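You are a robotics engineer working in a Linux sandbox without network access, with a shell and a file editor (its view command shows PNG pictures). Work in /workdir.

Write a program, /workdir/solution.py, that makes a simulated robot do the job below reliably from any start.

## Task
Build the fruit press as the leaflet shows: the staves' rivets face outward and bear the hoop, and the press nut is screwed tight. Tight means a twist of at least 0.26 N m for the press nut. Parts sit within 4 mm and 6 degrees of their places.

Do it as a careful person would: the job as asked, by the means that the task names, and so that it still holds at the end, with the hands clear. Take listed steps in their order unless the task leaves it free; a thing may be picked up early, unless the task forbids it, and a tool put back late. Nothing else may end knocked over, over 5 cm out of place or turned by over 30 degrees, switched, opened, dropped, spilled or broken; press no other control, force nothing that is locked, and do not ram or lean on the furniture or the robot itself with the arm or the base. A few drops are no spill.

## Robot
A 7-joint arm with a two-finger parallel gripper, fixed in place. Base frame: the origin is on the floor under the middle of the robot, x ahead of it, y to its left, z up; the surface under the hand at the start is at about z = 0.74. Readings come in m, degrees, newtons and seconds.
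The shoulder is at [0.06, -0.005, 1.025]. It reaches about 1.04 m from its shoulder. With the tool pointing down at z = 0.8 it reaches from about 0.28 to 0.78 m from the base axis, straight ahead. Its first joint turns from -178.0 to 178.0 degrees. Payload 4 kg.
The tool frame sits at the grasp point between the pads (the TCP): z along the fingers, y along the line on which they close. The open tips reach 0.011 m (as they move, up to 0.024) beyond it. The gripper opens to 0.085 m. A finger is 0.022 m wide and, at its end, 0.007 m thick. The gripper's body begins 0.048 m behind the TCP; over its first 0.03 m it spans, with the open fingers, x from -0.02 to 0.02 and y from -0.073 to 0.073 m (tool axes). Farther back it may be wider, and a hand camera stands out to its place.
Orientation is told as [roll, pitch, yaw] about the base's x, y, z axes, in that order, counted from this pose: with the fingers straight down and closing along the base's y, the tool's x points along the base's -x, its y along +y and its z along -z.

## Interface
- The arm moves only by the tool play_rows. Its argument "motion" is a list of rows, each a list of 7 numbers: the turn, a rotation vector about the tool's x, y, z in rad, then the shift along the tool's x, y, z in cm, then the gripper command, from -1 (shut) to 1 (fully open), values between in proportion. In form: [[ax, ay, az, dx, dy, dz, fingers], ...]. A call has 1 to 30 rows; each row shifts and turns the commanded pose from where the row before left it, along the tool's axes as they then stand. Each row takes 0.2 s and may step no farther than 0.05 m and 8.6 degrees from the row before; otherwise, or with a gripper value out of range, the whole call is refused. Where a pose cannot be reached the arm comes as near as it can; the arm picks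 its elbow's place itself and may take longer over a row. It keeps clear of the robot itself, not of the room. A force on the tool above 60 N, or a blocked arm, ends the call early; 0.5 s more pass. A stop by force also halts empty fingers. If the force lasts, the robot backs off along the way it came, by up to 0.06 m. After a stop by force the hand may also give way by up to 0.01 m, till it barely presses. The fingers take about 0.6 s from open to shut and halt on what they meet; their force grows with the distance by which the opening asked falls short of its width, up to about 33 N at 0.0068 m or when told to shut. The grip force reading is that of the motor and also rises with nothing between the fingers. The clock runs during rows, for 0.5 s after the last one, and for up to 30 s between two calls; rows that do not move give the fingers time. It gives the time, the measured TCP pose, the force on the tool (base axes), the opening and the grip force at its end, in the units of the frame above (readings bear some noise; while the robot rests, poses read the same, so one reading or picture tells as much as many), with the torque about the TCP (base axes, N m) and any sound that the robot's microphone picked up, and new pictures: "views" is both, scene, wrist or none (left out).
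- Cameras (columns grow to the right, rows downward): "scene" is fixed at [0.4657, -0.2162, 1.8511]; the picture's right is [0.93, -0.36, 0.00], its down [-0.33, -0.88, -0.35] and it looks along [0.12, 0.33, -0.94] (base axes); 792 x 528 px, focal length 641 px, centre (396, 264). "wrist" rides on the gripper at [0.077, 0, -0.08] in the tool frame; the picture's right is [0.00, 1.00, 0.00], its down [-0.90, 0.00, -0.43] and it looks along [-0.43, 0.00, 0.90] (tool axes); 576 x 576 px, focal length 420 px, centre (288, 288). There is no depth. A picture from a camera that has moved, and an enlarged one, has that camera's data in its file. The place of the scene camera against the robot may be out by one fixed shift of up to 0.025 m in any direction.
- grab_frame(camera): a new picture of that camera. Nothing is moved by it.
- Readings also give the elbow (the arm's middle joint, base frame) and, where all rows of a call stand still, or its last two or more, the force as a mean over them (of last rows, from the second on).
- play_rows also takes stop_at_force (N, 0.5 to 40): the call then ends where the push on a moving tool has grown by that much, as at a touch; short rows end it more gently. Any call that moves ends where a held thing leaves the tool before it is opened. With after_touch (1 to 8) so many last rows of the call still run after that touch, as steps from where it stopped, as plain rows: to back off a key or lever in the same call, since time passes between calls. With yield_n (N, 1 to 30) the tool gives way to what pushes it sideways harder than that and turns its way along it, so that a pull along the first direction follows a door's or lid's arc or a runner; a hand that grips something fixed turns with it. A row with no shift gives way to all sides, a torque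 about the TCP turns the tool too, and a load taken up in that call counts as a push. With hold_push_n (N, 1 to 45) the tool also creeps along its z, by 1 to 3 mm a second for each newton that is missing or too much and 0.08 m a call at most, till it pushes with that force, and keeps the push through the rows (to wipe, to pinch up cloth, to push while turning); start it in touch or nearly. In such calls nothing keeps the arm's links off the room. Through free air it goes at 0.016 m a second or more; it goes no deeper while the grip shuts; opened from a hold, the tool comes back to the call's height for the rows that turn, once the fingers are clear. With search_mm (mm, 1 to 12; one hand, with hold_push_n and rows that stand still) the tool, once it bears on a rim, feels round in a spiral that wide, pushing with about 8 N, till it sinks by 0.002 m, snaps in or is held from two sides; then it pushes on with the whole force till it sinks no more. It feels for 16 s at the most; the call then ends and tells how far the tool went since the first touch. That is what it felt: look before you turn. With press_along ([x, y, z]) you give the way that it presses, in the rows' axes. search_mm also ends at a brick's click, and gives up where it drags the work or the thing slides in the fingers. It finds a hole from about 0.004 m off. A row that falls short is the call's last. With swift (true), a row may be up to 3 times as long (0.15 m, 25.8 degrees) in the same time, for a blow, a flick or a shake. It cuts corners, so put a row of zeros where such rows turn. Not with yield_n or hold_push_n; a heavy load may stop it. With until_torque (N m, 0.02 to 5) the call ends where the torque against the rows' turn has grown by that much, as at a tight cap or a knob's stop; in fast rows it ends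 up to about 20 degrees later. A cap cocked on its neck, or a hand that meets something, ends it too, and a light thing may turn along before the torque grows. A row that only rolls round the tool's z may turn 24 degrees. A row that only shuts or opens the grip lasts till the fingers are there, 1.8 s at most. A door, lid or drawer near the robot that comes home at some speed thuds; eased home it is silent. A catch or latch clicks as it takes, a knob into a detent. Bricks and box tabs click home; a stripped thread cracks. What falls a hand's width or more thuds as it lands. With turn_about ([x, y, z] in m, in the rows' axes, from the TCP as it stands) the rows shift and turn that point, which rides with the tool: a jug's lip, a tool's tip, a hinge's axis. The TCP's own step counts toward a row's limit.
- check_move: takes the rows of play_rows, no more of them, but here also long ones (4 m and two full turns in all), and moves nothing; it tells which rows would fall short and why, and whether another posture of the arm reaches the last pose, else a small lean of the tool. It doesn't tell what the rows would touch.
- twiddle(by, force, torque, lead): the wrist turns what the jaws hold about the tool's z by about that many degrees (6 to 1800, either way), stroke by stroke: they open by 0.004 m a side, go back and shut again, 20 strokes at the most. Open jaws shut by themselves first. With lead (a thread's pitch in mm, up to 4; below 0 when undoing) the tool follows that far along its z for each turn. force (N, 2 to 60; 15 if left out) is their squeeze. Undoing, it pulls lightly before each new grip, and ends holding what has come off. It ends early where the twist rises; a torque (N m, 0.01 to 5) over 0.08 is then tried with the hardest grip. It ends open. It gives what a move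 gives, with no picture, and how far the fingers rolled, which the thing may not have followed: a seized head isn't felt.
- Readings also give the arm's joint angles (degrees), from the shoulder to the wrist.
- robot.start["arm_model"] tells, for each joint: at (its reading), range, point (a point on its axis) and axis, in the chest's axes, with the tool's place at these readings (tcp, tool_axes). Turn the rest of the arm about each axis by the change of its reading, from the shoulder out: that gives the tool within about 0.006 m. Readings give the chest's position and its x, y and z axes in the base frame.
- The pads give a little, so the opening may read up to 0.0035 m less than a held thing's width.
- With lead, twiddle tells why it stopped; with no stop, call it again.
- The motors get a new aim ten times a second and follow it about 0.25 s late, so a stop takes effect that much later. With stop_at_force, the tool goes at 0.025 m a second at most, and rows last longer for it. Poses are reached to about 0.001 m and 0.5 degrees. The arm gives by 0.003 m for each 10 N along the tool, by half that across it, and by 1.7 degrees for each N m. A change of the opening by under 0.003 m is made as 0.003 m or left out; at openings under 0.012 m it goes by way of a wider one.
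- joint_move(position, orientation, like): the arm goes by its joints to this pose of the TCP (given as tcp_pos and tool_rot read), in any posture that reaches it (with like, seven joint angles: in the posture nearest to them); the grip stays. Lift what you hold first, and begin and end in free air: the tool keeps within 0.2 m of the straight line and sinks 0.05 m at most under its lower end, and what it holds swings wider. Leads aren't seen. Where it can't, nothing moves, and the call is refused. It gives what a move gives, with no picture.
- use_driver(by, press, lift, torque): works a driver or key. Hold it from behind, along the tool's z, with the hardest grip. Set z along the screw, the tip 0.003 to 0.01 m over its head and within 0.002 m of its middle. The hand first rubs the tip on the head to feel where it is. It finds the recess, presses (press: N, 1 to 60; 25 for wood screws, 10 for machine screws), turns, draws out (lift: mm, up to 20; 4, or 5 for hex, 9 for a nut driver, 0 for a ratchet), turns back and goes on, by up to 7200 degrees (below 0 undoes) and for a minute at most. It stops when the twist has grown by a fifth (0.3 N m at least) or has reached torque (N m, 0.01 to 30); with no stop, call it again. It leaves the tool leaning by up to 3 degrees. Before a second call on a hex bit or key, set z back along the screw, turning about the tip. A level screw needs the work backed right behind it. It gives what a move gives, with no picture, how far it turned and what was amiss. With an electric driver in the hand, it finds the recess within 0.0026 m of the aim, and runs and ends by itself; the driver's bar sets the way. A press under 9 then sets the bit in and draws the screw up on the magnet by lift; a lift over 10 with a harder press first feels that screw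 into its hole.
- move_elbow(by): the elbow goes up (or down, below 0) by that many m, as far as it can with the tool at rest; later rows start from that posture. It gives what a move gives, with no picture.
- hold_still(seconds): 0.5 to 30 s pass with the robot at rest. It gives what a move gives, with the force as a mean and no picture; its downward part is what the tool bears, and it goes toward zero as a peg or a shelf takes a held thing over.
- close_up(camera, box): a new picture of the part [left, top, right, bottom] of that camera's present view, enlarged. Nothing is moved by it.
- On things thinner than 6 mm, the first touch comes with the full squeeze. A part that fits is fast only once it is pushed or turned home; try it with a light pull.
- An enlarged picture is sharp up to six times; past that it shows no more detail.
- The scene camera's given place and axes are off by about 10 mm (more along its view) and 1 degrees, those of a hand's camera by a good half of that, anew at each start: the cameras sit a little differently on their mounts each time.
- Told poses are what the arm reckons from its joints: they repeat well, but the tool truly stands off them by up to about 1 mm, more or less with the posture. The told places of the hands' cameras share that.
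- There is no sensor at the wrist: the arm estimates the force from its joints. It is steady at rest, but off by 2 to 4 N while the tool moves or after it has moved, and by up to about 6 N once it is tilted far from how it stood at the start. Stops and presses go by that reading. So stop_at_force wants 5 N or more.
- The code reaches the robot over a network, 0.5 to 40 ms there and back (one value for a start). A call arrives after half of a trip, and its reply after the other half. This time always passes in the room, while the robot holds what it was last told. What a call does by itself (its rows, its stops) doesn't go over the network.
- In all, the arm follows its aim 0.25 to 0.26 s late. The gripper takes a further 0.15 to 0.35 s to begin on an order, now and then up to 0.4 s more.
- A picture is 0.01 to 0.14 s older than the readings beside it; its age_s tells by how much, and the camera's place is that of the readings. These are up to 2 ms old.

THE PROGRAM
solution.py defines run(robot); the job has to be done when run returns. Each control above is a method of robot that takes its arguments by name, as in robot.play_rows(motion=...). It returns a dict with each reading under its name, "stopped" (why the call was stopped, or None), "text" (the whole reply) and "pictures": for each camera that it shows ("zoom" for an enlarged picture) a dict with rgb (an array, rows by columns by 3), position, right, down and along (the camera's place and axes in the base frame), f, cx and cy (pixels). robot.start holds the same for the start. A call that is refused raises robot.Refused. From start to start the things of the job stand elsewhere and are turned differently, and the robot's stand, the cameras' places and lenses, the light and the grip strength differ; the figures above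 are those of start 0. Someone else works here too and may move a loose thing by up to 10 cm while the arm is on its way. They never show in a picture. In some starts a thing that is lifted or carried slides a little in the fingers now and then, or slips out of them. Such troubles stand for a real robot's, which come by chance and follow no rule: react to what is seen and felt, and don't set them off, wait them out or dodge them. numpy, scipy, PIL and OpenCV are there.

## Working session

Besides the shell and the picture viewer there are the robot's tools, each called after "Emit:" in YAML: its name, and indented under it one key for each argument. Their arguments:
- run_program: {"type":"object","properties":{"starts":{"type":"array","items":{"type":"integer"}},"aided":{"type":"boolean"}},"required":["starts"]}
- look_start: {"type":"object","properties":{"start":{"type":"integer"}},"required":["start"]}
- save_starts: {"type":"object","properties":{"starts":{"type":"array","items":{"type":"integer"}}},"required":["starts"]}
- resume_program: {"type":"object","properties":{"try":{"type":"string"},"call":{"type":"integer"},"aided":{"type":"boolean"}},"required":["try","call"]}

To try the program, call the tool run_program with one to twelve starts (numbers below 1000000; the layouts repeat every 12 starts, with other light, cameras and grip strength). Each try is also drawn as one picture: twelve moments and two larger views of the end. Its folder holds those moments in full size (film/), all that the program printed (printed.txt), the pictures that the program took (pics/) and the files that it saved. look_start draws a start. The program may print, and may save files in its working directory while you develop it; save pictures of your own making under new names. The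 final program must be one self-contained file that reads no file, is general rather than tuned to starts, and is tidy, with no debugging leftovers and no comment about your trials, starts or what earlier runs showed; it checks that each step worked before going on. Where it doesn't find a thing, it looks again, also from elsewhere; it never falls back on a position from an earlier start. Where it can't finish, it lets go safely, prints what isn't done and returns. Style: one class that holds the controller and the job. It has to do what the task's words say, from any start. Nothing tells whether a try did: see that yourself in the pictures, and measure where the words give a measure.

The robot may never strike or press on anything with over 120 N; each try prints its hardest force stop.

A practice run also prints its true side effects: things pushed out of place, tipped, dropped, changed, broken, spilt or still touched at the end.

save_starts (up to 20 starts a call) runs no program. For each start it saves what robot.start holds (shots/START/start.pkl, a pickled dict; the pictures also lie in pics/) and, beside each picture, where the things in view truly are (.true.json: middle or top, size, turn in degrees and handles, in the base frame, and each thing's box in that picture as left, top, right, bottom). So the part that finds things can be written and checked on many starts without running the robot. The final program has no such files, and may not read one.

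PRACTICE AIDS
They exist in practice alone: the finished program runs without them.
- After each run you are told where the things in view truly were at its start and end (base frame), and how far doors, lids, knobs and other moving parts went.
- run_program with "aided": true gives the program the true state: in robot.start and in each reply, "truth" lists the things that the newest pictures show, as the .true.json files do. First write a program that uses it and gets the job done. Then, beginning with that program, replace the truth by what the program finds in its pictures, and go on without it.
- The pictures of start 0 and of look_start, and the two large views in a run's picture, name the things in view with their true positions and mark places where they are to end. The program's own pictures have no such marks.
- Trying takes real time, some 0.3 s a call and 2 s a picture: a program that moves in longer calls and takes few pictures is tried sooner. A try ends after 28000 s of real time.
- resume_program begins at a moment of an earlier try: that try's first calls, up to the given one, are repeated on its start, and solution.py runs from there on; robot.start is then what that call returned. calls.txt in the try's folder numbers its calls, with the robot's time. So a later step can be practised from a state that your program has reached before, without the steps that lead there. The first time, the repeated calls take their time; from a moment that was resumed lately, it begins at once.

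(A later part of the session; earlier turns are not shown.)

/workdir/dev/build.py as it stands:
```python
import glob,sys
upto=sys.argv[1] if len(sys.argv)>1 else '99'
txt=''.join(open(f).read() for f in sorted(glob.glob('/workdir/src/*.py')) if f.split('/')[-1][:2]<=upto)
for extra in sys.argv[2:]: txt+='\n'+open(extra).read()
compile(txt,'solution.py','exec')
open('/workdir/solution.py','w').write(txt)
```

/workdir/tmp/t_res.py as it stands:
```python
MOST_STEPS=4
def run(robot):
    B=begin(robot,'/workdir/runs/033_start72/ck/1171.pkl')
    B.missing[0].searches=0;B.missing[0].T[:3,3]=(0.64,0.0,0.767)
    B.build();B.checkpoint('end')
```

```bash
cd /workdir; cat src/60_act.py src/70_job.py
```

```text
    # ------------------------------------------------------------ handling

    def in_place(self, part):
        """Whether a part sits in one of its places; till it is tight, the nut's place is anywhere on the thread."""
        if part.kind == 'press nut':
            local = inv(self.base) @ part.T
            highest = TIGHT_NUT if self.tight else SEATS[part.kind][0] * MM
            return guided(part.kind, local) and TIGHT_NUT - 4 * MM < local[2, 3] < highest + 4 * MM
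        seats = self.seats(part.kind) + seats_of(part.kind, self.base)
        near = [T for T in seats if apart(part.T, T)[0] < 3.2 * MM]
        return part.sure and any(apart(part.T, T @ R)[1] < rad(5.3) for T in near for R in likenesses(part.kind, 120))

    def strayings(self, part):
        """Poses that a part may have taken by itself: a stave leans in its slot, the nut slips round in the fingers."""
        if part.views or abs(part.T[2, 2]) < 0.98:
            return []
        if part.kind == 'stave':
            foot, most = shift(z=-0.047 * np.sign(part.T[2, 2])), 2.6 if self.in_press(part) else 8
            return [part.T @ foot @ turn(X, angle) @ inv(foot) for angle in rad(steps(most, 1.3))]
        return [part.T @ turn(Z, angle) for angle in rad(np.arange(0, 180, 4)) if part.kind == 'press nut']

    def in_press(self, part):
        return np.linalg.norm((part.T - self.base)[:2, 3]) < 0.07

    def confirm(self, part, view, least_credit=0.36):
        """Fits a part to a close view; raises if it is not where it was known to be."""
        blockers = self.world([part])
        if part.views:
            give = (0.05,) * 3 + (0.002,) * 3
        else:
            give = (0.006, 0.006, 0.02) + ((3e-4, 3e-4, 6e-4) if self.in_press(part) else (8e-4, 8e-4, 2e-4))

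        def settled(start):
            T, _ = fit(body_of(part.kind), start, [view] + part.views, (2, 1.2, 0.8), blockers, give)
            return edge_credit(part.kind, T, [view], blockers), T

        best = settled(part.T)
        if best[0] < 0.7:
            rivals = [(credit_there - 0.04, T) for credit_there, T in map(settled, self.strayings(part))]
            best = max([best] + rivals, key=lambda pair: pair[0])
        part.credit, T = best
        if part.credit < least_credit:
            self.lose(part)
            raise RuntimeError(f'the {part.kind} is not where it was')
        part.T = T
        if part.kind == 'stave':
            read_rivet(part, [view], blockers)

    def measure_hold(self, views):
        """Finds how the held part sits between the fingers, where it may have slid or turned.

        From view to view its edges stay where they are, while those behind it move."""
        part, pivot = self.held, shift(z=0.012)
        own = [changed(view, eye=self.mount, hand=placed(view.hand, inv(view.tool))) for view in views]
        blockers = placed(only(self.world(), 'boxes', 'drums'), inv(views[-1].tool))
        ends = [SLAT_END, placed(SLAT_END, UPSIDE_DOWN)] if part.kind == 'stave' else []
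        s = placed(join(body_of(part.kind), *ends), inv(pivot) @ part.in_hand)
        give = (0.002, 0.012, 0.002, 0.0008, 0.0001, 0.0008)

        def settled(start, trust):
            T = fit(s, start, own, (2, 1.2, 0.8, 0.6), blockers, give, 1e-6)[0] @ inv(pivot) @ part.in_hand
            core = apply(T, CORES[part.kind])[None]
            alike = likeness('wood', own, core, blockers, 1)[0] if part.kind == 'stave' else 1
            return edge_credit(part.kind, T, own, blockers, trust) * min(1, 0.3 + 0.8 * alike), T

        slides = twist_grid(ry=rad(steps(14, 2)), x=steps(0.015, 0.0015), z=steps(0.015, 0.0015))
        best = settled(pivot, 0.7)
        needed = best[0] + 0.06
        for start in [pivot @ turn(Y, angle) for angle in rad([0, -30, 30]) if needed < 0.82]:
            scores = rate(s, start, own, slides, 1.0 * MM, blockers)
            for i in peaks(slides * (0, 0.05, 0, 1, 0, 1), scores, 4 * MM, 6):
                credit_there, T = settled(nudged(start, slides[i]), 0.2)
                worth = credit_there - 5 * np.linalg.norm(slides[i, 3:])
                needed, best = (worth, (credit_there, T)) if worth > needed else (needed, best)
        part.credit, part.in_hand = best

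    def measure_roll(self, view):
        """Finds how far an upright stave is turned about its length between the fingers."""
        blockers, give = only(self.world(), 'boxes', 'drums'), (0.002, 0.002, 0.04) + (0.3 * MM,) * 3
        T, _ = fit(body_of('stave'), view.tool @ self.held.in_hand, [view], (1.2, 1, 0.8, 0.6), blockers, give, 1e-6)
        self.held.in_hand = inv(view.tool) @ T

    def check_grip(self):
        """Raises if the held part has left the fingers, and frees them from whatever they may have shut on since."""
        part = self.held
        part.T = self.tool @ part.in_hand
        if self.reading['width'] < max(part.width - 5 * MM, 0.4 * part.width):
            self.lose(part)
            self.reviewed = False
            self.grip(part.width + 2 * NARROW_GAP)
            raise RuntimeError(f'the {part.kind} has slipped out of the fingers')

    def check_hold(self):
        """Looks whether the held part still sits in a known way; if in doubt, also against another background."""
        here, views = self.aim, [self.snap()]
        self.measure_hold(views)
        if self.held.credit < 0.6:
            asides = [shift(z=0.02) @ here @ shift(y=y) for y in (0.02, -0.02, 0)]
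            self.glide(next((T for T in asides if self.reachable(T, self.load(), self.world().cloud, 0.012)), here))
            self.measure_hold(views + [self.snap()])
            self.glide(here)
            self.check_grip()
        self.held.firm = self.held.credit > 0.52

    def withdraw(self):
        """Draws the open hand back along its axis."""
        self.inch(self.tool @ shift(z=-0.02), 0.007)
        self.glide(self.aim @ shift(z=0.02 - STANDOFF))

    def close_in(self, T):
        """Slides the open fingers gently up to a grasp; returns whether they got there."""
        self.inch(T @ shift(z=-0.03), 0.02)
        if self.inch(T @ shift(z=-0.008), 0.005, 8) or self.inch(T @ shift(z=-0.008), 0.002, 6):
            self.inch(T, 0.002, 6)
        return (inv(T) @ self.tool)[2, 3] > -3 * MM

    def take(self, move):
        """Closes the fingers on a part; returns False if a close look shows that the move has to be planned anew."""
        part, planned, sure = move.part, move.part.T @ move.grasp, move.part.sure
        self.set_opening(move.width + 2 * move.gap)
        self.travel(planned @ shift(z=-STANDOFF))
        self.confirm(part, self.snap())
        T = part.T @ move.grasp
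        if apart(T, planned)[0] > 2.5 * MM or apart(T, planned)[1] > rad(10) or sure > part.sure:
            return False
        if not self.close_in(T):
            self.withdraw()
            self.lose(part)
            raise RuntimeError(f'the fingers met something on their way to the {part.kind}')
        off = twist_between(np.eye(4), inv(T) @ self.tool)
        self.grip(0)
        part.firm = move.way == 'firm'
        if not max(1.5 * MM, part.firm * (move.width - 4.5 * MM)) < self.reading['width'] < move.width + 2.5 * MM:
            self.grip(move.width + 2 * move.gap)
            self.withdraw()
            self.lose(part)
            raise RuntimeError(f'the fingers did not close on the {part.kind} as they should')
        self.held, self.reviewed = part, self.reviewed and part.kind not in ('stave', 'press nut')
        part.views, part.fitted, part.width = [], False, move.width if part.firm else 8 * MM
        if part.firm:
            part.in_hand = inv(move.grasp @ nudged(np.eye(4), off * (0, 1, 0, 1, 0, 1)))
        else:
            part.in_hand = inv(planned) @ move.source.T
        return True

    def lift(self, source):
        """Raises the held part clear of the site that it was taken from."""
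        start = self.tool
        for lift, step, force in zip(source.lifts, (0.004, 0.012), (20, None)):
            self.inch(shift(*lift) @ start, step, force)
            self.check_grip()

    def sight(self, site, view):
        """The site's pose as the view shows it, going by the socket, slot, pegs or spindle that is to take the part."""
        held, on_pegs = self.held, (self.held.kind, site.name) == ('block', 'press')
        guides = join(self.fixtures(), shapes_of(self.fitted()))
        if on_pegs:
            guides.wire = shapes_of(self.fitted('plate', 'block')).wire
        mouth = site.T[:3, 3] + Z * (site.entry - underside(held.kind, site.T))
        guides.wire = guides.wire[np.linalg.norm(guides.wire[:, :3] - mouth, axis=1) < 0.11]
        blockers = join(placed(SHAPES[held.kind], view.tool @ held.in_hand), shapes_of(without(self.loose(), [held])))
        give = (1e-5, 1e-5, 0.01 if on_pegs else 1e-5, 0.0004, 0.0004, 0.0001)
        T, _ = fit(placed(guides, shift(*-mouth)), shift(*mouth), [view], (1.5, 1.0, 0.7), blockers, give, 1e-6)
        return T @ shift(*-mouth) @ site.T

    def bring(self, T, height, step, force=None):
        """Moves the held part to this height above the pose T; returns the height at which it then is."""
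        self.inch(shift(z=height) @ T @ inv(self.held.in_hand), step, force)
        self.check_grip()
        return self.held.T[2, 3] - T[2, 3]

    def insert(self, site):
        """Lowers the held part into its socket or slot or onto its spindle or pegs; returns whether it went home."""
        toward = unit((self.tool @ self.mount)[:3, 2] * (1, 1, 0) + 1e-6 * X)
        for tries, (along, across) in enumerate(PROBES):
            self.bring(site.T, site.entry + 0.022, 0.008 if tries else 0.015)
            from_higher = self.snap()
            self.bring(site.T, site.entry + 0.007, 0.005, 8)
            view, stubborn = self.snap(), tries > 0 and self.held.kind == 'stave'
            self.measure_hold([from_higher, view])
            if stubborn:
                self.measure_roll(view)
            T = shift(*(along * toward + across * np.cross(Z, toward)) * MM) @ self.sight(site, view)
            inside = max(site.entry - 0.009, 0.002)
            legs = ((site.entry + 0.0045, 0.002), (site.entry + 0.002, 0.002), (inside, 0.001))
            if all(self.bring(T, height, step, 10 if stubborn else 6) < height + 2.5 * MM for height, step in legs):
                break
        else:
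            return False
        T = shift(*(self.held.T[:3, 3] - T[:3, 3]) * (0.5, 0.5, 0)) @ T
        for force in (10, 14, 18):
            if self.held.T[2, 3] - T[2, 3] > 0.007:
                self.bring(T, 0.004, 0.005, force)
        slack = np.clip(site.entry - 7 * MM, 3.5 * MM, 9 * MM)
        return -5.5 * MM < self.bring(T, -0.007 - site.drop, 0.001, 7) + site.drop < slack + site.drop

    def lay(self, site):
        """Lowers the held part onto the bare board or table; returns whether it got there."""
        self.bring(site.T, 0.03, 0.012, None if self.held.firm else 8)
        self.bring(site.T, 0.006, 0.005, 8)
        return self.bring(site.T, -0.007, 0.0015, 5) < 0.01 or not self.held.firm

    def release(self):
        self.held = None
        self.grip(self.reading['width'] + 2 * NARROW_GAP + 2 * MM)
        self.withdraw()

    def put(self, site):
        """Carries the held part to a site and leaves it there; raises, still holding it, if it does not go in."""
        part, hover = self.held, shift(*site.lifts[-1]) @ site.T
        self.mishaps.append(site.T @ inv(part.in_hand))
        self.travel(hover @ inv(part.in_hand))
        self.check_grip()
        if part.firm:
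            self.check_hold()
        hand = join(hand_at(self.reading['width']), hand_at(self.reading['width'] + 2 * NARROW_GAP))
        way_down = [shift(z=z) @ site.T @ inv(part.in_hand) for z in spread(0, site.lifts[-1][2], 0.01)]
        if (site.entry and not part.firm) or not all(self.reachable(T, hand, site.cloud, 0) for T in way_down):
            raise RuntimeError(f'the {part.kind} has slid too far in the fingers')
        if not (self.insert(site) if site.entry else self.lay(site)):
            self.bring(hover, 0, 0.008)
            self.balked = self.balked or site.name == 'press'
            raise RuntimeError(f'the {part.kind} does not go in')
        self.mishaps.pop()
        part.T = shift(z=-site.drop) @ site.T
        self.release()
        if part.firm:
            self.confirm(part, self.snap(), 0.36 if site.name == 'press' else 0.56)
            part.fitted = self.in_place(part)
        else:
            self.lose(part)

    def push(self, move):
        """Slides a part along the ground with the shut fingertips."""
        part, planned = move.part, move.part.T @ move.grasp
        self.set_opening(0)
        self.travel(planned @ shift(z=-STANDOFF))
        before = part.T
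        self.confirm(part, self.snap())
        if apart(before, part.T)[0] > 2.5 * MM:
            return
        arrived = self.close_in(shift(*(part.T - before)[:3, 3]) @ planned)
        if arrived:
            self.inch(shift(*move.slide) @ self.tool, 0.003, 11)
            self.inch(shift(*-RUN_UP * unit(move.slide)) @ self.tool, 0.002)
            part.T = move.after
        self.withdraw()
        self.lose(part)
        if not arrived:
            raise RuntimeError(f'the fingers met something beside the {part.kind}')

    def make(self, move):
        """Carries out a move; a grasp that leads to trouble, or round in circles, is noted to be shunned."""
        part = move.part
        tool, part.moves, part.inspected = part.T @ move.grasp, part.moves + 1, False
        self.mishaps.append(tool)
        try:
            if move.way == 'push':
                self.push(move)
            elif self.take(move):
                self.lift(move.source)
                self.put(move.target)
        except RuntimeError:
            part.setbacks += 1
            raise
        if part.moves < 6:
            self.mishaps.pop()

    def nut_grasp(self, nut):
        """The upright grasp across the nut's bar from which the wrist can turn clockwise the farthest."""
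        grasps = [turn(Z, angle) @ pose(0.018 * Z, DOWN) for angle in (0, np.pi)]
        rolls = [-np.inf if q is None else q[6] for q, _ in (posture(self.arm, nut.T @ grasp) for grasp in grasps)]
        return Record(part=nut, grasp=grasps[np.argmax(rolls)], width=32 * MM, gap=WIDE_GAP, way='firm')

    def wrist_room(self):
        """How far the wrist can still turn clockwise."""
        return rad(self.reading['joint angles'][6] - 2) - self.arm.limits[6, 0]

    def wind(self, angle, rows, **options):
        """Turns the held nut clockwise along its thread; returns whether it went all the way."""
        start, angles = self.tool, angle * np.arange(1, rows + 1) / rows
        self.play([self.aim @ turn(Z, a) @ shift(z=PITCH * a / (2 * np.pi)) for a in angles], free=False, **options)
        return apart(start @ turn(Z, angle), self.tool)[1] < rad(4) and self.wrist_room() > 0

    def on_thread(self, T):
        """The nearest pose that the nut can have on the spindle."""
        return pose((*self.base[:2, 3], max(T[2, 3], self.press[2, 3] + TIGHT_NUT))) @ turn(Z, heading(T[:3, 0]))

    def screw(self, nut):
        """Gives the nut up to half a turn, pressing it on at first, and notes when it has become tight."""
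        nut.T = self.on_thread(nut.T)
        if not self.take(self.nut_grasp(nut)):
            return
        push = {'hold_push_n': 8} if nut.T[2, 3] - self.press[2, 3] > TIGHT_NUT + 3 * PITCH else {}
        if not self.wind(np.clip(self.wrist_room() - rad(8), 0.5, np.pi), 30, until_torque=0.55, **push):
            for _ in range(30):
                self.settle()
                self.tight = self.reading['moment'][2] > TIGHT_TWIST
                if self.tight or not self.wind(rad(3), 2):
                    break
        self.check_grip()
        self.release()
        nut.T, nut.fitted = self.on_thread(nut.T), True

    # ------------------------------------------------------------ the job

    def unfinished(self):
        """The kinds of parts that are not all in their places, in the leaflet's order."""
        return [kind for kind, count in COUNTS.items() if len(self.fitted(kind)) < count]

    def due(self):
        """The kind of part whose turn it is; None once all are fitted."""
        return next(iter(self.unfinished()), None)

    def search(self, part):
        """Looks for a part round the place where it was last, ever farther out."""
        part.searches += 1
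        if part.searches > 2:
            return self.survey()
        place = np.r_[part.T[:2, 3], min(part.T[2, 3], ground(self.press, part.T[:3, 3]) + 0.04)]
        self.look_round(place, 0.03 + 0.08 * part.searches, 3 + 3 * part.searches)

    def make_room(self, parts):
        """A move that takes another loose part out of the way of these, or of the press."""
        spots = np.array([p.T[:3, 3] for p in parts] + [self.press[:3, 3]])

        def far(part):
            return np.linalg.norm(spots - part.T[:3, 3], axis=1).min()

        others = sorted((p for p in without(self.loose(), parts) if p.moves < 3 and far(p) < 0.16), key=far)
        return next(filter(None, (self.next_move([p], False) for p in others)), None)

    def refit(self, part, views):
        """Fits a part in the press afresh, from where it was left and from other poses that it may well have."""
        known, give, starts = self.world([part]), (0.02,) * 3 + (0.001,) * 3, [part.T]
        if part.kind == 'stave':
            starts.append(min(self.seats('stave'), key=lambda T: apart(part.T, T)[0]))
        if part.kind == 'block':
            starts += [self.base @ turn(Z, angle) @ inv(self.base) @ part.T for angle in rad([4, -4, -8, -12])]
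        fits = [fit(body_of(part.kind), start, views, (2, 1.2, 0.8), known, give)[0] for start in starts]
        credits = [edge_credit(part.kind, T, views, known, 0.7) for T in fits]
        part.credit, part.T = max(credits), fits[np.argmax(credits)]
        if part.kind == 'stave':
            read_rivet(part, views, known)

    def review(self):
        """Looks at the press from all sides and checks afresh what can be seen of the parts in it."""
        staves = np.array([p.T for p in self.fitted('stave')])
        heads = np.array([apply(T, RIVET + 4 * MM * Y) for T in staves])
        poses = self.choose_views(heads, [heads.mean(0)], 0.32, 5, (20, 35, 50), self.world(), faces=staves[:, :3, 1])
        views = self.pictures_from(poses)
        self.reviewed = True
        self.follow_base(views)
        for part in self.fitted():
            self.refit(part, views)
        for part in self.fitted():
            part.fitted = self.in_place(part)
            if part.credit < 0.3:
                self.lose(part)

    def advance(self):
        """Does the next thing that brings the job on; returns False if it is done or nothing more can be done."""
        kind = self.due()
        loose = [p for p in self.loose() if p.kind == kind]
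        sought = [p for p in self.missing if p.searches < (3 if loose or p.kind != kind else 5)]
        doubtful = [p for p in loose if not p.sure and not p.inspected and abs(p.T[2, 2]) > 0.98]
        if self.held:
            self.put(self.refuge())
        elif self.balked:
            self.balked = False
            self.look_round(self.base[:3, 3], 0.1, 5)
        elif sought and not self.tight:
            self.search(sought[0])
        elif not self.reviewed and (self.tight or kind not in ('drain tube', 'stave', None)):
            self.review()
        elif self.tight:
            return False
        elif kind is None:
            self.screw(self.fitted('press nut')[0])
        elif doubtful:
            self.inspect(doubtful[0])
        elif loose and (move := self.next_move(loose) or self.make_room(loose) or next(self.pushes(loose[0]), None)):
            self.make(move)
        elif self.fresh_looks:
            self.fresh_looks -= 1
            self.located = self.located or self.locate_press()
            if self.located:
                self.survey()
        else:
            return False
        return True

    def let_go(self):
        """Lowers the held part till it rests on something, leaves it there, and draws the hand back."""
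        self.inch(shift(z=-0.3) @ self.tool, 0.005, 8)
        self.held.T = self.tool @ self.held.in_hand
        self.lose(self.held)
        self.release()

    def get_clear(self, setbacks):
        """After several setbacks in a row, raises the hand a little, and at last gets rid of what it holds."""
        if self.held and setbacks > 7:
            self.let_go()
        elif setbacks % 4 == 3:
            self.inch(shift(z=0.04) @ self.tool, 0.005, 8)

    def build(self):
        """Fits the parts in the leaflet's order and tightens the nut, going on after whatever goes wrong."""
        setbacks = 0
        for step in range(MOST_STEPS + 3):
            try:
                self.get_clear(setbacks)
                if (step >= MOST_STEPS and not self.held) or not self.advance():
                    break
                setbacks = 0
            except Exception as trouble:
                print('Setback:', trouble)
                setbacks += 1
        if self.held:
            self.let_go()
        undone = [f'{kind} not in place' for kind in self.unfinished()] + ['press nut not tight'] * (not self.tight)
        print('Not done: ' + ', '.join(undone) if undone else 'The press is built and its nut is tight.')


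def run(robot):
    PressBuilder(robot).build()
```

```bash
cd /workdir; cat src/45_grasps.py; head -30 src/10_math.py
```

```text
# ---------------------------------------------------------------- grasps
# A grasp is a line along which the hand comes in. Its pose has the fingertips level with an anchor in the part;
# the depth is how far they go on past it.

DEPTHS = np.arange(-12, 37) * MM
WIDE_GAP, NARROW_GAP = 7 * MM, 3.5 * MM
STEEPEST, STANDOFF = rad(68), 0.07
RUN_UP, PUSH_STEP = 3 * MM, 6 * MM


def pinch(width, anchors, xs, zs, cost=0.0, at=np.eye(4)):
    """A way to close on a part along the y axis of the frame at; xs and zs span the patch that the pads can touch."""
    patch = np.stack(np.meshgrid(spread(*xs, 2.0), [0], spread(*zs, 1.5)), -1).reshape(-1, 3)
    anchors = [np.array([x, 0, z]) * MM for x, z in anchors]
    return Record(width=width * MM, anchors=anchors, patch=patch * MM, cost=cost, at=at)


def all_round(width, heights, zs, sideways=(0,)):
    anchors = list(itertools.product(sideways, heights))
    return [pinch(width, anchors, (0, 0), zs, at=turn(Z, k * np.pi / 12)) for k in range(12)]


PINCHES = {
    'drain tube': all_round(26, (-32, -16, 0, 16, 32), (-42, 42)),
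    'stave': [pinch(30, [(0, z) for z in (-44, -30, -15, 0, 15, 30, 44)], (-3, 3), (-53, 53), at=turn(Z, np.pi / 2)),
              pinch(9, [(0, z) for z in (-44, -20, 0, 44)], (-13, 13), (-53, 53))]
             + [pinch(7, [(0, 0)], (0, 0), (-3, 3), 2.0, frame(RIVET, Y, X) @ turn(Z, k * np.pi / 6))
                for k in range(6)],
    'hoop': [pinch(12, [(side * 86, 0), (side * 90, 0)], sorted((side * 73, side * 96)), (-7, 7)) for side in (-1, 1)]
            + [pinch(4, [(0, 0)], (-8, 8), (-9, 9), 1.0, turn(Z, k * np.pi / 6) @ shift(y=70.2 * MM))
               for k in range(12)],
    'plate': all_round(32, (4, 10), (-4, 16)),
    'block': [pinch(54, [(0, z) for z in (-8, 0, 8)], (-9, 9), (-16, 16), at=turn(Z, np.pi / 2)),
              pinch(22, [(x, z) for x in (-14, 0, 14) for z in (-8, 0, 8)], (-25, 25), (-16, 16)),
              pinch(36, [(0, z) for z in (-14, 0, 14)], (-9, 9), (-25, 25), at=frame((0, 0, 0), X, Y))],
    'thrust disc': all_round(58, (0,), (-6, 6), (-5, 0, 5)),
    'washer': all_round(36, (0,), (-1.5, 1.5), (-9, -5, 0, 5, 9)),
    'press nut': all_round(32, (0, 8), (-15, 15))
                 + [pinch(10, [(side * 31, 0)], sorted((side * 17, side * 46)), (0, 0), 1.0,
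                          shift(z=NUT_BAR) @ turn(X, k * np.pi / 12)) for side in (-1, 1) for k in range(12)],
}
# A heavy part sags in a poor hold.
HEFT = {'hoop': 2.5}


@functools.cache
def hand_front(width, gap):
    """For each mm of the tool's x and y, how far ahead the hand reaches, with a margin, as it closes from this gap."""
    spots = np.stack(np.meshgrid(np.arange(-110, 111), np.arange(-110, 111), [0], indexing='ij'), -1)[:, :, 0] * MM
    front = np.full(spots.shape[:2], -9.0)
    margins = np.array([1.4, 1.4, 2, 2, 2] * 2 + [4] * 7) * MM
    for opening in spread(width + 4.4 * MM, width + 2 * gap, 3 * MM) if gap else [width]:
        hand = hand_at(opening)
        for box, margin in zip(hand.boxes, margins):
            axes = box[3:12].reshape(3, 3)
            start, way = (spots - box[:3]) @ axes.T, axes[:, 2] + 1e-9
            a, b = (-box[12:] - margin - start) / way, (box[12:] + margin - start) / way
            enter, leave = np.minimum(a, b).max(-1), np.maximum(a, b).min(-1)
            front = np.maximum(front, np.where(enter < leave, leave + fingertip(width) - fingertip(opening), -9))
    for drum in hand.drums:
        covered = np.linalg.norm(spots, axis=-1) < drum[7] + 6 * MM
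        front = np.maximum(front, np.where(covered, drum[2] + drum[6] + 6 * MM, -9))
    return front


@functools.cache
def hand_corners(width):
    """The corners of the hand as it closes on this width, with some room round those behind the fingers."""
    points = np.concatenate([corners(hand_at(width + 2 * gap)) for gap in (0, WIDE_GAP)])
    return points + np.outer(points[:, 2] < -0.04, 4 * MM * Z)


def free_depth(local, width, gap):
    """How far the hand can go on along its axis before it comes too near the points, given in the tool's frame."""
    cells = np.clip(np.rint(local[:, :2] / MM).astype(int) + 110, 0, 220)
    return (local[:, 2] - hand_front(width, gap)[cells[:, 0], cells[:, 1]]).min(initial=9.0)


def hold_costs(patch, middle, tip):
    """How poor the hold is at each depth, for a patch and the part's middle given in the tool's frame."""
    patch = patch[np.abs(patch[:, 0]) < 11 * MM][:, ::2]
    past = tip + DEPTHS[:, None] - patch[:, 1]
    inside = np.minimum(np.minimum(past, 34 * MM - past), 11 * MM - np.abs(patch[:, 0]))
    share = (inside > 0) / np.maximum((inside > 0).sum(1, keepdims=True), 1)
    centre = share @ patch
    radius = (share * np.linalg.norm(patch - centre[:, None], axis=2)).sum(1)
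    bite, lever = inside.max(1, initial=0), np.linalg.norm(centre - middle[::2], axis=1)
    on_pad = np.abs(tip + DEPTHS - centre[:, 1] - 12 * MM)
    cost = 2 * MM / (radius + MM) * (1 + lever / (50 * MM)) + 5 * np.exp(-bite / (2 * MM)) + on_pad / (60 * MM)
    return np.where(bite > 1.2 * MM, cost, np.inf)


def grasp_table(kind, rows):
    """Poses in the part's frame, widths, and costs at each depth, of the grasps that the part leaves room for."""
    for grasp, width, costs in rows:
        costs[DEPTHS > free_depth(apply(inv(grasp), SHAPES[kind].cloud), width, WIDE_GAP)] = np.inf
    rows = [row for row in rows if row[2].min() < 6]
    return Record(poses=np.reshape([r[0] for r in rows], (-1, 4, 4)), widths=[r[1] for r in rows],
                  costs=np.reshape([r[2] for r in rows], (-1, len(DEPTHS))))


@functools.cache
def grasps_of(kind):
    """The grasps that hold a part in a known way."""
    rows = []
    for p in PINCHES[kind]:
        for anchor, flip, k in itertools.product(p.anchors, (0, np.pi), range(24)):
            local = shift(*anchor) @ turn(Y, k * np.pi / 12) @ turn(Z, flip) @ shift(z=-fingertip(p.width))
            costs = hold_costs(apply(inv(local), p.patch), inv(p.at @ local)[:3, 3], fingertip(p.width))
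            rows.append((p.at @ local, p.width, p.cost + costs * HEFT.get(kind, 1)))
    return grasp_table(kind, rows)


def ground_margin(site, tool):
    """How far the fingertips keep off the ground; they bear on it if their lowest edge thus catches the thin washer."""
    above = 11 * MM * abs(tool[2, 0]) + apply(inv(tool), site.T[:3, 3])[0] * tool[2, 0]
    return -2.6 * MM if site.kind == 'washer' and not site.drop and above < 1.5 * MM else 1.5 * MM


def level_jaws(at, azimuth, slant):
    """The tool's pose at a point, with its jaws level and its axis leaning by the slant."""
    return pose(at) @ turn(Z, azimuth) @ pose(axes=DOWN) @ turn(Y, slant)


def rough_grasps(kind, T, widest):
    """Grasps with level jaws that take a part as it happens to lie, and may turn it as they close."""
    skin, rows = apply(T, SHAPES[kind].cloud), []
    anchors = apply(T, [z * Z for z in ((-0.03, 0, 0.03) if kind in ('stave', 'drain tube') else (0,))])
    for anchor, k, slant in itertools.product(anchors, range(36), rad([-50, -35, -20, 0, 20, 35, 50])):
        G = level_jaws(anchor, k * np.pi / 18, slant)
        local = apply(inv(G), skin)
        lane = np.abs(local[:, 0]) < 13 * MM
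        across = local[lane, 1]
        width = np.round(np.ptp(across) / (2 * MM)) * 2 * MM
        if width <= min(widest, FULL_OPENING - 2 * WIDE_GAP):
            lower_side = min(skin[lane][side > side.max() - 3 * MM, 2].mean() for side in (across, -across))
            below = DEPTHS * np.cos(slant) + 11 * MM * abs(np.sin(slant)) + min(lower_side - anchor[2] + MM, 0)
            lever = np.linalg.norm(anchor - T[:3, 3])
            costs = width / 0.03 + lever / 0.06 + 3 * np.exp(-below / (4 * MM)) + below / 0.1
            grasp = inv(T) @ G @ shift(0, across.min() + np.ptp(across) / 2, -fingertip(width))
            rows.append((grasp, width, np.where(below > 2.4 * MM, costs, np.inf)))
    return grasp_table(kind, rows)


# An upturned plate stands on its hub. Wide jaws round its rim tip it up as they close, till its far side is down.
TIPPING = rad(27)
TIPPED = shift(-16 * MM, 0, 16 * MM) @ turn(Y, TIPPING) @ shift(16 * MM, 0, -16 * MM)
RIM_GRASPS = Record(poses=np.array([frame((54 * MM, 0, -10 * MM), -X, side * Y) for side in (-1, 1)]),
                    widths=[FULL_OPENING - 2 * WIDE_GAP] * 2, costs=np.tile(np.where(DEPTHS, np.inf, 0), (2, 1)))


def push_lines(kind, T):
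    """The ways to push a part along the ground: the spot on its side, the way into that side, and the push's way."""
    skin = apply(T, SHAPES[kind].cloud) - T[:3, 3]
    length = heading(T[:3, 2 if abs(T[2, 2]) < 0.7 else 0])
    for side, share in itertools.product(length + np.arange(4) * np.pi / 2, (0, 0.45, -0.45, 0.85, -0.85)):
        depths, offsets = skin @ bearing(side), skin @ bearing(side + np.pi / 2)
        miss = np.abs(offsets - share * np.abs(offsets).max())
        lane = miss < miss.min() + 4 * MM
        face = skin[lane & (depths < depths[lane].min() + 4 * MM)]
        for angle in rad([0, 30, -30]):
            yield T[:3, 3] + np.r_[face[:, :2].mean(0), face[:, 2].max()], bearing(side), bearing(side + angle)


def sliding(kind, T, spot, inward, way, things):
    """The poses of a pushed part, one for each step, till it jams among the things or turns off the fingertip."""
    left, turned, P = np.cross(Z, way), 0.0, T
    lever = (spot - T[:3, 3]) * (1, 1, 0)
    lever -= left * np.clip(lever @ left, -6 * MM, 6 * MM)
    drag = 0.8 * np.linalg.norm((SHAPES[kind].cloud @ T[:2, :3].T), axis=1).max()
    while apply(turn(Z, turned), inward) @ way > np.cos(rad(45)):
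        arm = apply(turn(Z, turned), lever)
        spins = np.cross(arm, way)[2] * PUSH_STEP / (drag ** 2 + arm @ arm) + rad([0, 1, -1, 2.5, -2.5, 4, -4])
        tip = P[:3, 3] + arm
        options = ((spin, shift(*tip + way * PUSH_STEP) @ turn(Z, spin) @ shift(*-tip) @ P) for spin in spins)
        spin, P = next(((spin, Q) for spin, Q in options if passable(kind, T, things, [Q], 0)), (0, None))
        if P is None:
            return
        turned += spin
        yield P


def pushing_poses(kind, T, spot, way):
    """Poses, the better ones first, from which the shut fingertips can push a part below the spot, with a run-up."""
    skin = apply(T, SHAPES[kind].cloud)
    heights = (min(spot[2] - 7 * MM, skin[:, 2].min() + 8 * MM), spot[2] - 3 * MM)
    slants = rad([0, 20, -20, 40, -40, 55, -55])
    for oblique, height, slant, k in itertools.product((0, 0.5), heights, slants, range(4)):
        tool = level_jaws((*spot[:2], height), heading(way) + (k + oblique) * np.pi / 2, slant)
        tool, back = tool @ shift(11 * MM * np.sign(tool[2, 0].round(3)), 0, -fingertip(0)), 0.01
        while back < 0.035 and (gap := distances(apply(inv(tool), skin + back * way), hand_at(0)).min()) < RUN_UP:
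            back += RUN_UP - gap + 0.3 * MM
        if back < 0.035 and tool[:3, 2] @ way > -0.7:
            yield shift(*-back * way) @ tool


def free_slide(tool, way, cloud):
    """How far the shut hand can go this way from a pose, with room to draw back anywhere along it."""
    local, gone = apply(inv(tool), cloud[np.linalg.norm(cloud - tool[:3, 3] - 0.08 * way, axis=1) < 0.25]), 0.0
    while gone < 0.2 and free_depth(local - gone * way @ tool[:3, :3], 0.0, 0.0) >= 0:
        gone += PUSH_STEP
    return gone - PUSH_STEP


# ---------------------------------------------------------------- where parts go

# Height of each part's middle when it is set down in the press (the nut on the start of the thread),
# and the height at which its underside first meets what guides it.
SEATS = {'drain tube': (20.5, 154), 'stave': (33, 0), 'hoop': (70.5, 88), 'plate': (79, 154), 'block': (93, 82),
         'thrust disc': (117, 154), 'washer': (124.5, 154), 'press nut': (152.7, 154)}
TIGHT_NUT, PITCH = 141 * MM, 2 * MM
TIGHT_TWIST = 0.62
# The nut drags the plate round a little as it becomes tight, so the plate is set down turned the other way.
PLATE_LEAD = rad(2.7)
# The fingers reach below the thin washer, so it is let go a little above its seat.
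WASHER_DROP = 5 * MM
# A rough grasp of a stave that is wider than this swings it a long way round.
NARROW_GRASP = 47 * MM
UPSIDE_DOWN = turn(X, np.pi)
ONE_WAY_UP = ('stave', 'plate', 'press nut')
# How parts come to rest on their sides.
LYING = {'stave': [turn(X, np.pi / 2), turn(X, rad(-85.7))], 'drain tube': [turn(X, np.pi / 2)],
         'block': [turn(X, np.pi / 2), turn(Y, np.pi / 2)], 'press nut': [turn(X, np.pi / 2), turn(X, -np.pi / 2)]}


def seats_of(kind, press):
    """The places of this kind of part in the press."""
    middle = press @ shift(z=SEATS[kind][0] * MM)
    if kind == 'stave':
        return [middle @ turn(Z, k * np.pi / 5) @ shift(y=SOCKET_RADIUS) for k in range(10)]
    return [middle @ shift(y=side * 32 * MM) for side in (-1, 1)] if kind == 'block' else [middle]


def likenesses(kind, count=24):
    """The turns under which a part fits its place as well as before."""
    spins = {'stave': 1, 'hoop': 2, 'plate': 2, 'block': 2}.get(kind, count)
    flips = [np.eye(4)] if kind in ONE_WAY_UP else [np.eye(4), UPSIDE_DOWN]
    return [turn(Z, 2 * np.pi * k / spins) @ flip for flip in flips for k in range(spins)]


def underside(kind, T):
    """How far a part reaches below its middle."""
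    return -(SHAPES[kind].cloud @ T[2, :3]).min()


def passable(kind, T, things, poses, room):
    """Whether a part can go from T through the poses and gain this room from the things that it is not seated in."""
    for s in things:
        gap = gap_between(kind, T, s)
        rubs = (gap_between(kind, P, s) < min(gap - 1.2 * MM + 0.15 * (P - T)[2, 3], room) for P in poses)
        if gap > -5 * MM and any(rubs):
            return False
    return True


def way_out(kind, T, things):
    """The shift after which a part can rise straight up from among the things; None if it is pinned."""
    slants = [bearing(a * np.pi / 4) * np.sin(b) + Z * np.cos(b) for b in rad([30, 60, 82]) for a in range(8)]
    firsts = [0.012 * Z] + [way * far for far in (0.025, 0.05, 0.08) for way in slants]
    for room, first in itertools.product((3 * MM, 0.5 * MM), firsts):
        moves = [first * share for share in (0.2, 0.4, 0.7, 1)] + [first + z * Z for z in np.arange(0.008, 0.07, 0.008)]
        if passable(kind, T, things, [shift(*move) @ T for move in moves], room):
            return first
    return None


# Where to try a part that does not go in at once: mm along and across the camera's line of sight.
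PROBES = [(0, 0), (0, 0), (1.6, 0), (-1.6, 0), (0, 1.3), (0, -1.3), (3.2, 0), (-3.2, 0),
          (2, 2), (-2, -2), (2, -2), (-2, 2)]
MOST_STEPS = 150
"""Builds the fruit press as its leaflet shows, by the wrist camera and by touch.

The parts are found by fitting their edges to pictures from several sides. Each is then moved in the leaflet's order,
by way of a rack, a free spot or a push where it cannot be grasped as it has to go in, and checked after every step.
"""
import functools
import heapq
import itertools
from types import SimpleNamespace as Record

import cv2
import numpy as np
from scipy.spatial import cKDTree
from scipy.spatial.transform import Rotation

MM = 0.001
X, Y, Z = np.eye(3)
rad = np.radians


# ---------------------------------------------------------------- poses (4 x 4 matrices)

def unit(v):
    v = np.asarray(v, float)
    return v / np.maximum(np.linalg.norm(v, axis=-1, keepdims=True), 1e-12)


def pose(at=(0, 0, 0), axes=None):
    T = np.eye(4)
    T[:3, 3] = at
```

Emit:
run_program:
  starts: [2023,2075,2093,2139,2140,2062]

```text
start 2023: the program ran to its end; ended at 1906 s after 1304 calls; force stops 0; side effects: none; picture: runs/051_start2023/film.png
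truly, at the start (base frame, m): press stave middle [0.475, 0.503, 0.758], turned -120.0 degrees; press stave middle [0.288, 0.438, 0.757], turned -53.0 degrees; press stave middle [0.196, 0.679, 0.795], turned 38.0 degrees; press stave middle [0.257, 0.766, 0.795], turned 59.0 degrees; press stave middle [0.325, 0.63, 0.806], turned -23.0 degrees; press stave middle [0.13, 0.509, 0.795], turned 115.0 degrees; press stave middle [0.41, 0.591, 0.768], turned 140.0 degrees; press stave middle [0.483, 0.652, 0.754], turned -57.0 degrees; press stave middle [0.21, 0.468, 0.756], turned 82.0 degrees; press stave middle [0.52, 0.603, 0.752], turned 97.0 degrees; pressing block middle [0.156, 0.57, 0.769], turned -144.0 degrees; pressing block middle [0.44, 0.198, 0.766], turned 41.0 degrees; drain tube middle [0.265, 0.555, 0.793], turned 120.0 degrees; press hoop middle [0.745, 0.257, 0.76], turned -45.0 degrees; pressing plate middle [0.559, 0.144, 0.767], turned 135.0 degrees; thrust disc middle [0.638, 0.017, 0.757], turned -67.0 degrees
truly, at the end (base frame, m): press stave middle [0.466, 0.397, 0.842], turned -117.0 degrees; press stave middle [0.553, 0.31, 0.842], turned 27.0 degrees; press stave middle [0.513, 0.304, 0.842], turned -9.0 degrees; press stave middle [0.587, 0.378, 0.842], turned 99.0 degrees; press stave middle [0.494, 0.426, 0.842], turned -153.0 degrees; press stave middle [0.459, 0.358, 0.842], turned -81.0 degrees; press stave middle [0.569, 0.414, 0.842], turned 135.0 degrees; press stave middle [0.477, 0.322, 0.842], turned -45.0 degrees; press stave middle [0.581, 0.338, 0.842], turned 63.0 degrees; press stave middle [0.533, 0.432, 0.842], turned 171.0 degrees; pressing block middle [0.5, 0.345, 0.902], turned 134.0 degrees; pressing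 block middle [0.545, 0.389, 0.902], turned 134.0 degrees; press hoop middle [0.523, 0.368, 0.88], turned -45.0 degrees; pressing plate middle [0.523, 0.367, 0.888], turned 134.0 degrees; thrust disc middle [0.523, 0.367, 0.926], turned 132.0 degrees; brass washer middle [0.523, 0.367, 0.933], turned -154.0 degrees
Setback: the drain tube has slipped out of the fingers
Setback: the stave has slid too far in the fingers
Setback: the stave is not where it was
The press is built and its nut is tight.

start 2075: the program ran to its end; ended at 2063 s after 1451 calls; force stops 0; side effects: none; picture: runs/051_start2075/film.png
truly, at the start (base frame, m): press stave middle [0.315, 0.441, 0.763], turned -60.0 degrees; press stave middle [0.388, 0.622, 0.795], turned 25.0 degrees; press stave middle [0.148, 0.524, 0.757], turned 59.0 degrees; press stave middle [0.286, 0.711, 0.751], turned 115.0 degrees; press stave middle [0.562, 0.459, 0.795], turned 116.0 degrees; press stave middle [0.385, 0.558, 0.757], turned -161.0 degrees; press stave middle [0.324, 0.695, 0.795], turned 55.0 degrees; press stave middle [0.174, 0.369, 0.757], turned 48.0 degrees; press stave middle [0.461, 0.532, 0.751], turned -177.0 degrees; press stave middle [0.119, 0.734, 0.795], turned -26.0 degrees; pressing block middle [0.043, 0.436, 0.751], turned 115.0 degrees; pressing block middle [-0.008, 0.581, 0.769], turned -113.0 degrees; drain tube middle [0.345, 0.615, 0.793], turned -106.0 degrees; press hoop middle [0.603, 0.257, 0.76], turned -45.0 degrees; pressing plate middle [0.429, 0.165, 0.767], turned -126.0 degrees; thrust disc middle [0.474, 0.061, 0.757], turned 44.0 degrees
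truly, at the end (base frame, m): press stave middle [0.353, 0.425, 0.842], turned -153.0 degrees; press stave middle [0.325, 0.397, 0.842], turned -117.0 degrees; press stave middle [0.412, 0.31, 0.842], turned 27.0 degrees; press stave middle [0.336, 0.322, 0.842], turned -45.0 degrees; press stave middle [0.44, 0.338, 0.842], turned 63.0 degrees; press stave middle [0.428, 0.413, 0.842], turned 135.0 degrees; press stave middle [0.372, 0.304, 0.842], turned -9.0 degrees; press stave middle [0.318, 0.358, 0.842], turned -81.0 degrees; press stave middle [0.446, 0.377, 0.842], turned 99.0 degrees; press stave middle [0.392, 0.432, 0.842], turned 171.0 degrees; pressing block middle [0.406, 0.39, 0.902], turned -46.0 degrees; pressing block middle [0.36, 0.346, 0.902], turned -46.0 degrees; drain tube middle [0.383, 0.367, 0.829], turned 10.0 degrees; press hoop middle [0.383, 0.368, 0.88], turned 135.0 degrees; pressing plate middle [0.383, 0.368, 0.888], turned -46.0 degrees; thrust disc middle [0.383, 0.368, 0.926], turned 97.0 degrees
Setback: the thrust disc has slipped out of the fingers
The press is built and its nut is tight.

start 2093: the program ran to its end; ended at 1826 s after 1257 calls; force stops 0; side effects: none; picture: runs/051_start2093/film.png
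truly, at the start (base frame, m): press stave middle [0.697, -0.043, 0.757], turned -87.0 degrees; press stave middle [0.631, -0.131, 0.757], turned 118.0 degrees; press stave middle [0.72, -0.296, 0.757], turned -58.0 degrees; press stave middle [0.807, -0.249, 0.754], turned -163.0 degrees; press stave middle [0.792, 0.031, 0.748], turned 41.0 degrees; press stave middle [0.755, -0.143, 0.766], turned 151.0 degrees; press stave middle [0.808, -0.113, 0.772], turned 174.0 degrees; press stave middle [0.853, -0.292, 0.752], turned 159.0 degrees; press stave middle [0.742, -0.021, 0.806], turned -11.0 degrees; press stave middle [0.56, -0.095, 0.757], turned 89.0 degrees; pressing block middle [0.588, -0.052, 0.769], turned 134.0 degrees; pressing block middle [0.647, 0.024, 0.769], turned 57.0 degrees; drain tube middle [0.481, -0.066, 0.782], turned -32.0 degrees; press hoop middle [0.413, -0.573, 0.76], turned 65.0 degrees; pressing plate middle [0.279, -0.358, 0.767], turned -39.0 degrees; thrust disc middle [0.148, -0.407, 0.752], turned -174.0 degrees
truly, at the end (base frame, m): press stave middle [0.519, -0.375, 0.842], turned 9.0 degrees; press stave middle [0.539, -0.253, 0.842], turned 153.0 degrees; press stave middle [0.446, -0.301, 0.842], turned -99.0 degrees; press stave middle [0.499, -0.247, 0.842], turned -171.0 degrees; press stave middle [0.48, -0.368, 0.842], turned -27.0 degrees; press stave middle [0.567, -0.281, 0.842], turned 117.0 degrees; press stave middle [0.452, -0.34, 0.842], turned -63.0 degrees; press stave middle [0.555, -0.357, 0.842], turned 45.0 degrees; press stave middle [0.464, -0.265, 0.842], turned -135.0 degrees; press stave middle [0.574, -0.321, 0.842], turned 81.0 degrees; pressing block middle [0.487, -0.289, 0.902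], turned 42.0 degrees; pressing block middle [0.531, -0.336, 0.902], turned -138.0 degrees; press hoop middle [0.511, -0.311, 0.88], turned 45.0 degrees; pressing plate middle [0.509, -0.311, 0.888], turned 43.0 degrees; thrust disc middle [0.51, -0.312, 0.926], turned 9.0 degrees; brass washer middle [0.51, -0.312, 0.933], turned -71.0 degrees
The press is built and its nut is tight.

start 2139: the program ran to its end; ended at 2446 s after 1712 calls; force stops 5, the hardest at 90 N; side effects: none; picture: runs/051_start2139/film.png
truly, at the start (base frame, m): press stave middle [0.323, 0.366, 0.757], turned -156.0 degrees; press stave middle [0.198, 0.66, 0.795], turned -126.0 degrees; press stave middle [0.319, 0.448, 0.757], turned -121.0 degrees; press stave middle [0.51, 0.521, 0.757], turned -126.0 degrees; press stave middle [0.123, 0.52, 0.754], turned -4.0 degrees; press stave middle [0.199, 0.426, 0.757], turned -151.0 degrees; press stave middle [0.44, 0.44, 0.757], turned -136.0 degrees; press stave middle [0.565, 0.526, 0.795], turned 128.0 degrees; press stave middle [0.256, 0.688, 0.795], turned -140.0 degrees; press stave middle [0.273, 0.609, 0.756], turned 67.0 degrees; pressing block middle [0.407, 0.68, 0.758], turned -26.0 degrees; pressing block middle [0.279, 0.322, 0.769], turned 127.0 degrees; drain tube middle [0.422, 0.583, 0.793], turned 166.0 degrees; press hoop middle [0.745, 0.186, 0.76], turned -45.0 degrees; pressing plate middle [0.601, 0.106, 0.767], turned -45.0 degrees; thrust disc middle [0.858, 0.049, 0.757], turned 174.0 degrees
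truly, at the end (base frame, m): press stave middle [0.533, 0.361, 0.842], turned 171.0 degrees; press stave middle [0.57, 0.343, 0.842], turned 135.0 degrees; press stave middle [0.495, 0.355, 0.842], turned -153.0 degrees; press stave middle [0.46, 0.287, 0.842], turned -81.0 degrees; press stave middle [0.553, 0.239, 0.842], turned 27.0 degrees; press stave middle [0.478, 0.251, 0.842], turned -45.0 degrees; press stave middle [0.588, 0.307, 0.842], turned 99.0 degrees; press stave middle [0.581, 0.268, 0.842], turned 63.0 degrees; press stave middle [0.514, 0.233, 0.842], turned -9.0 degrees; press stave middle [0.466, 0.326, 0.842], turned -117.0 degrees; pressing block middle [0.499, 0.275, 0.902], turned -46.0 degrees; pressing block middle [0.546, 0.319, 0.902], turned 133.0 degrees; drain tube middle [0.524, 0.296, 0.829], turned 135.0 degrees; press hoop middle [0.524, 0.297, 0.88], turned 135.0 degrees; pressing plate middle [0.523, 0.297, 0.888], turned -46.0 degrees; thrust disc middle [0.523, 0.297, 0.926], turned -161.0 degrees
Setback: the stave does not go in
Setback: the stave has slipped out of the fingers
Setback: the hoop has slid too far in the fingers
Setback: the arm was stopped: stopped in row 24: the force on the tool passed its limit at 90 N (the readings are from after the stop); the commanded pose is now the measured one
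Setback: the arm was stopped: stopped in row 4: the force on the tool passed its limit at 88 N (the readings are from after the stop); the commanded pose is now the measured one
Setback: the arm was stopped: stopped in row 7: the force on the tool passed its limit at 69 N (the readings are from after the stop); the commanded pose is now the measured one
Setback: the arm was stopped: stopped in row 9: the force on the tool passed its limit at 65 N (the readings are from after the stop); the commanded pose is now the measured one
Setback: the arm was stopped: stopped in row 4: the force on the tool passed its limit at 80 N (the readings are from after the stop); the commanded pose is now the measured one
Setback: the hoop has slipped out of the fingers
Setback: the block has slipped out of the fingers
The press is built and its nut is tight.

start 2140: the program ran to its end; ended at 2285 s after 1534 calls; force stops 0; side effects: none; picture: runs/051_start2140/film.png
truly, at the start (base frame, m): press stave middle [0.616, 0.302, 0.757], turned 1.0 degrees; press stave middle [0.581, 0.12, 0.773], turned 106.0 degrees; press stave middle [0.509, 0.099, 0.762], turned 173.0 degrees; press stave middle [0.509, 0.226, 0.757], turned -112.0 degrees; press stave middle [0.71, 0.391, 0.795], turned 10.0 degrees; press stave middle [0.417, 0.331, 0.752], turned -46.0 degrees; press stave middle [0.428, 0.128, 0.752], turned -101.0 degrees; press stave middle [0.658, 0.345, 0.784], turned -98.0 degrees; press stave middle [0.395, 0.183, 0.795], turned -130.0 degrees; press stave middle [0.438, 0.238, 0.757], turned 167.0 degrees; pressing block middle [0.72, 0.343, 0.769], turned -2.0 degrees; pressing block middle [0.393, -0.106, 0.758], turned -85.0 degrees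; drain tube middle [0.604, 0.403, 0.782], turned 159.0 degrees; press hoop middle [0.707, -0.276, 0.76], turned -89.0 degrees; pressing plate middle [0.5, -0.25, 0.767], turned -90.0 degrees; thrust disc middle [0.508, -0.571, 0.746], turned 146.0 degrees
truly, at the end (base frame, m): press stave middle [0.633, -0.098, 0.842], turned 54.0 degrees; press stave middle [0.601, 0.002, 0.842], turned 162.0 degrees; press stave middle [0.632, -0.022, 0.842], turned 126.0 degrees; press stave middle [0.645, -0.06, 0.842], turned 90.0 degrees; press stave middle [0.528, -0.021, 0.842], turned -126.0 degrees; press stave middle [0.515, -0.06, 0.842], turned -90.0 degrees; press stave middle [0.56, -0.121, 0.842], turned -18.0 degrees; press stave middle [0.56, 0.002, 0.842], turned -162.0 degrees; press stave middle [0.6, -0.122, 0.842], turned 17.0 degrees; press stave middle [0.528, -0.098, 0.842], turned -54.0 degrees; pressing block middle [0.55, -0.058, 0.902], turned -94.0 degrees; pressing block middle [0.613, -0.063, 0.902], turned -94.0 degrees; press hoop middle [0.58, -0.059, 0.88], turned -90.0 degrees; pressing plate middle [0.581, -0.06, 0.888], turned -94.0 degrees; thrust disc middle [0.581, -0.06, 0.926], turned -67.0 degrees; brass washer middle [0.58, -0.061, 0.933], turned 146.0 degrees
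Setback: the fingers did not close on the stave as they should
Setback: the washer has slipped out of the fingers
The press is built and its nut is tight.

start 2062: the program ran to its end; ended at 1894 s after 1289 calls; force stops 0; side effects: none; picture: runs/051_start2062/film.png
truly, at the start (base frame, m): press stave middle [0.672, 0.039, 0.757], turned -11.0 degrees; press stave middle [0.727, 0.098, 0.768], turned 62.0 degrees; press stave middle [0.455, 0.051, 0.795], turned 118.0 degrees; press stave middle [0.538, 0.116, 0.757], turned 75.0 degrees; press stave middle [0.59, 0.028, 0.757], turned 54.0 degrees; press stave middle [0.495, 0.051, 0.757], turned 12.0 degrees; press stave middle [0.703, 0.362, 0.795], turned -111.0 degrees; press stave middle [0.542, 0.345, 0.795], turned -54.0 degrees; press stave middle [0.776, 0.123, 0.757], turned -175.0 degrees; press stave middle [0.82, 0.097, 0.795], turned -105.0 degrees; pressing block middle [0.498, 0.195, 0.769], turned -137.0 degrees; pressing block middle [0.662, 0.336, 0.765], turned 100.0 degrees; drain tube middle [0.588, 0.278, 0.793], turned -60.0 degrees; press hoop middle [0.696, -0.38, 0.76], turned 89.0 degrees; pressing plate middle [0.55, -0.3, 0.767], turned -90.0 degrees; thrust disc middle [0.456, -0.442, 0.755], turned 135.0 degrees
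truly, at the end (base frame, m): press stave middle [0.683, -0.072, 0.842], turned 126.0 degrees; press stave middle [0.61, -0.171, 0.842], turned -19.0 degrees; press stave middle [0.578, -0.148, 0.842], turned -55.0 degrees; press stave middle [0.566, -0.11, 0.842], turned -90.0 degrees; press stave middle [0.61, -0.049, 0.842], turned -162.0 degrees; press stave middle [0.695, -0.11, 0.842], turned 90.0 degrees; press stave middle [0.578, -0.072, 0.842], turned -126.0 degrees; press stave middle [0.651, -0.049, 0.842], turned 162.0 degrees; press stave middle [0.683, -0.148, 0.842], turned 54.0 degrees; press stave middle [0.65, -0.171, 0.842], turned 18.0 degrees; pressing block middle [0.599, -0.111, 0.902], turned -90.0 degrees; pressing block middle [0.663, -0.11, 0.902], turned 91.0 degrees; press hoop middle [0.632, -0.11, 0.88], turned 90.0 degrees; pressing plate middle [0.63, -0.11, 0.888], turned -89.0 degrees; thrust disc middle [0.631, -0.111, 0.926], turned -13.0 degrees; brass washer middle [0.631, -0.111, 0.933], turned -21.0 degrees
The press is built and its nut is tight.
```

```bash
cd /workdir; cat dev/seg.sh dev/res.sh; ls runs/051_start2139 | head; grep -n -i "hoop" runs/051_start2139/printed.txt | cut -c1-200 | head -40; grep -n -i "stop" runs/051_start2139/calls.txt | grep -v stop_at | cut -c1-200 | head
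```

```text
# seg.sh RUN FROM TO : log between two call numbers
awk -v a=$2 -v b=$3 '{ if (match($0,/^ *[#p]([0-9]+)/)) {s=substr($0,RSTART,RLENGTH); gsub(/[^0-9]/,"",s); n=s+0} if ($1=="CHECKPOINT") n=$2; if (n>=a && n<=b) print }' /workdir/runs/$1/log.txt | cut -c1-${4:-150} | head -${5:-50}
# res.sh RUN CALL [STEPS] [python to run first] : build a dev solution that resumes from a checkpoint
cd /workdir; d=$(ls -d runs/$1*); 
cat > tmp/t_res.py <<EOT
MOST_STEPS=${3:-110}
def run(robot):
    B=begin(robot,'/workdir/$d/ck/$2.pkl')
    $4
    B.build();B.checkpoint('end')
EOT
python3 dev/build.py 99 dev/harness.py tmp/t_res.py; echo $d
calls.txt
ck
film
film.png
log.txt
pics
printed.txt
solution.py
3:Setback: the hoop has slid too far in the fingers
9:Setback: the hoop has slipped out of the fingers
```

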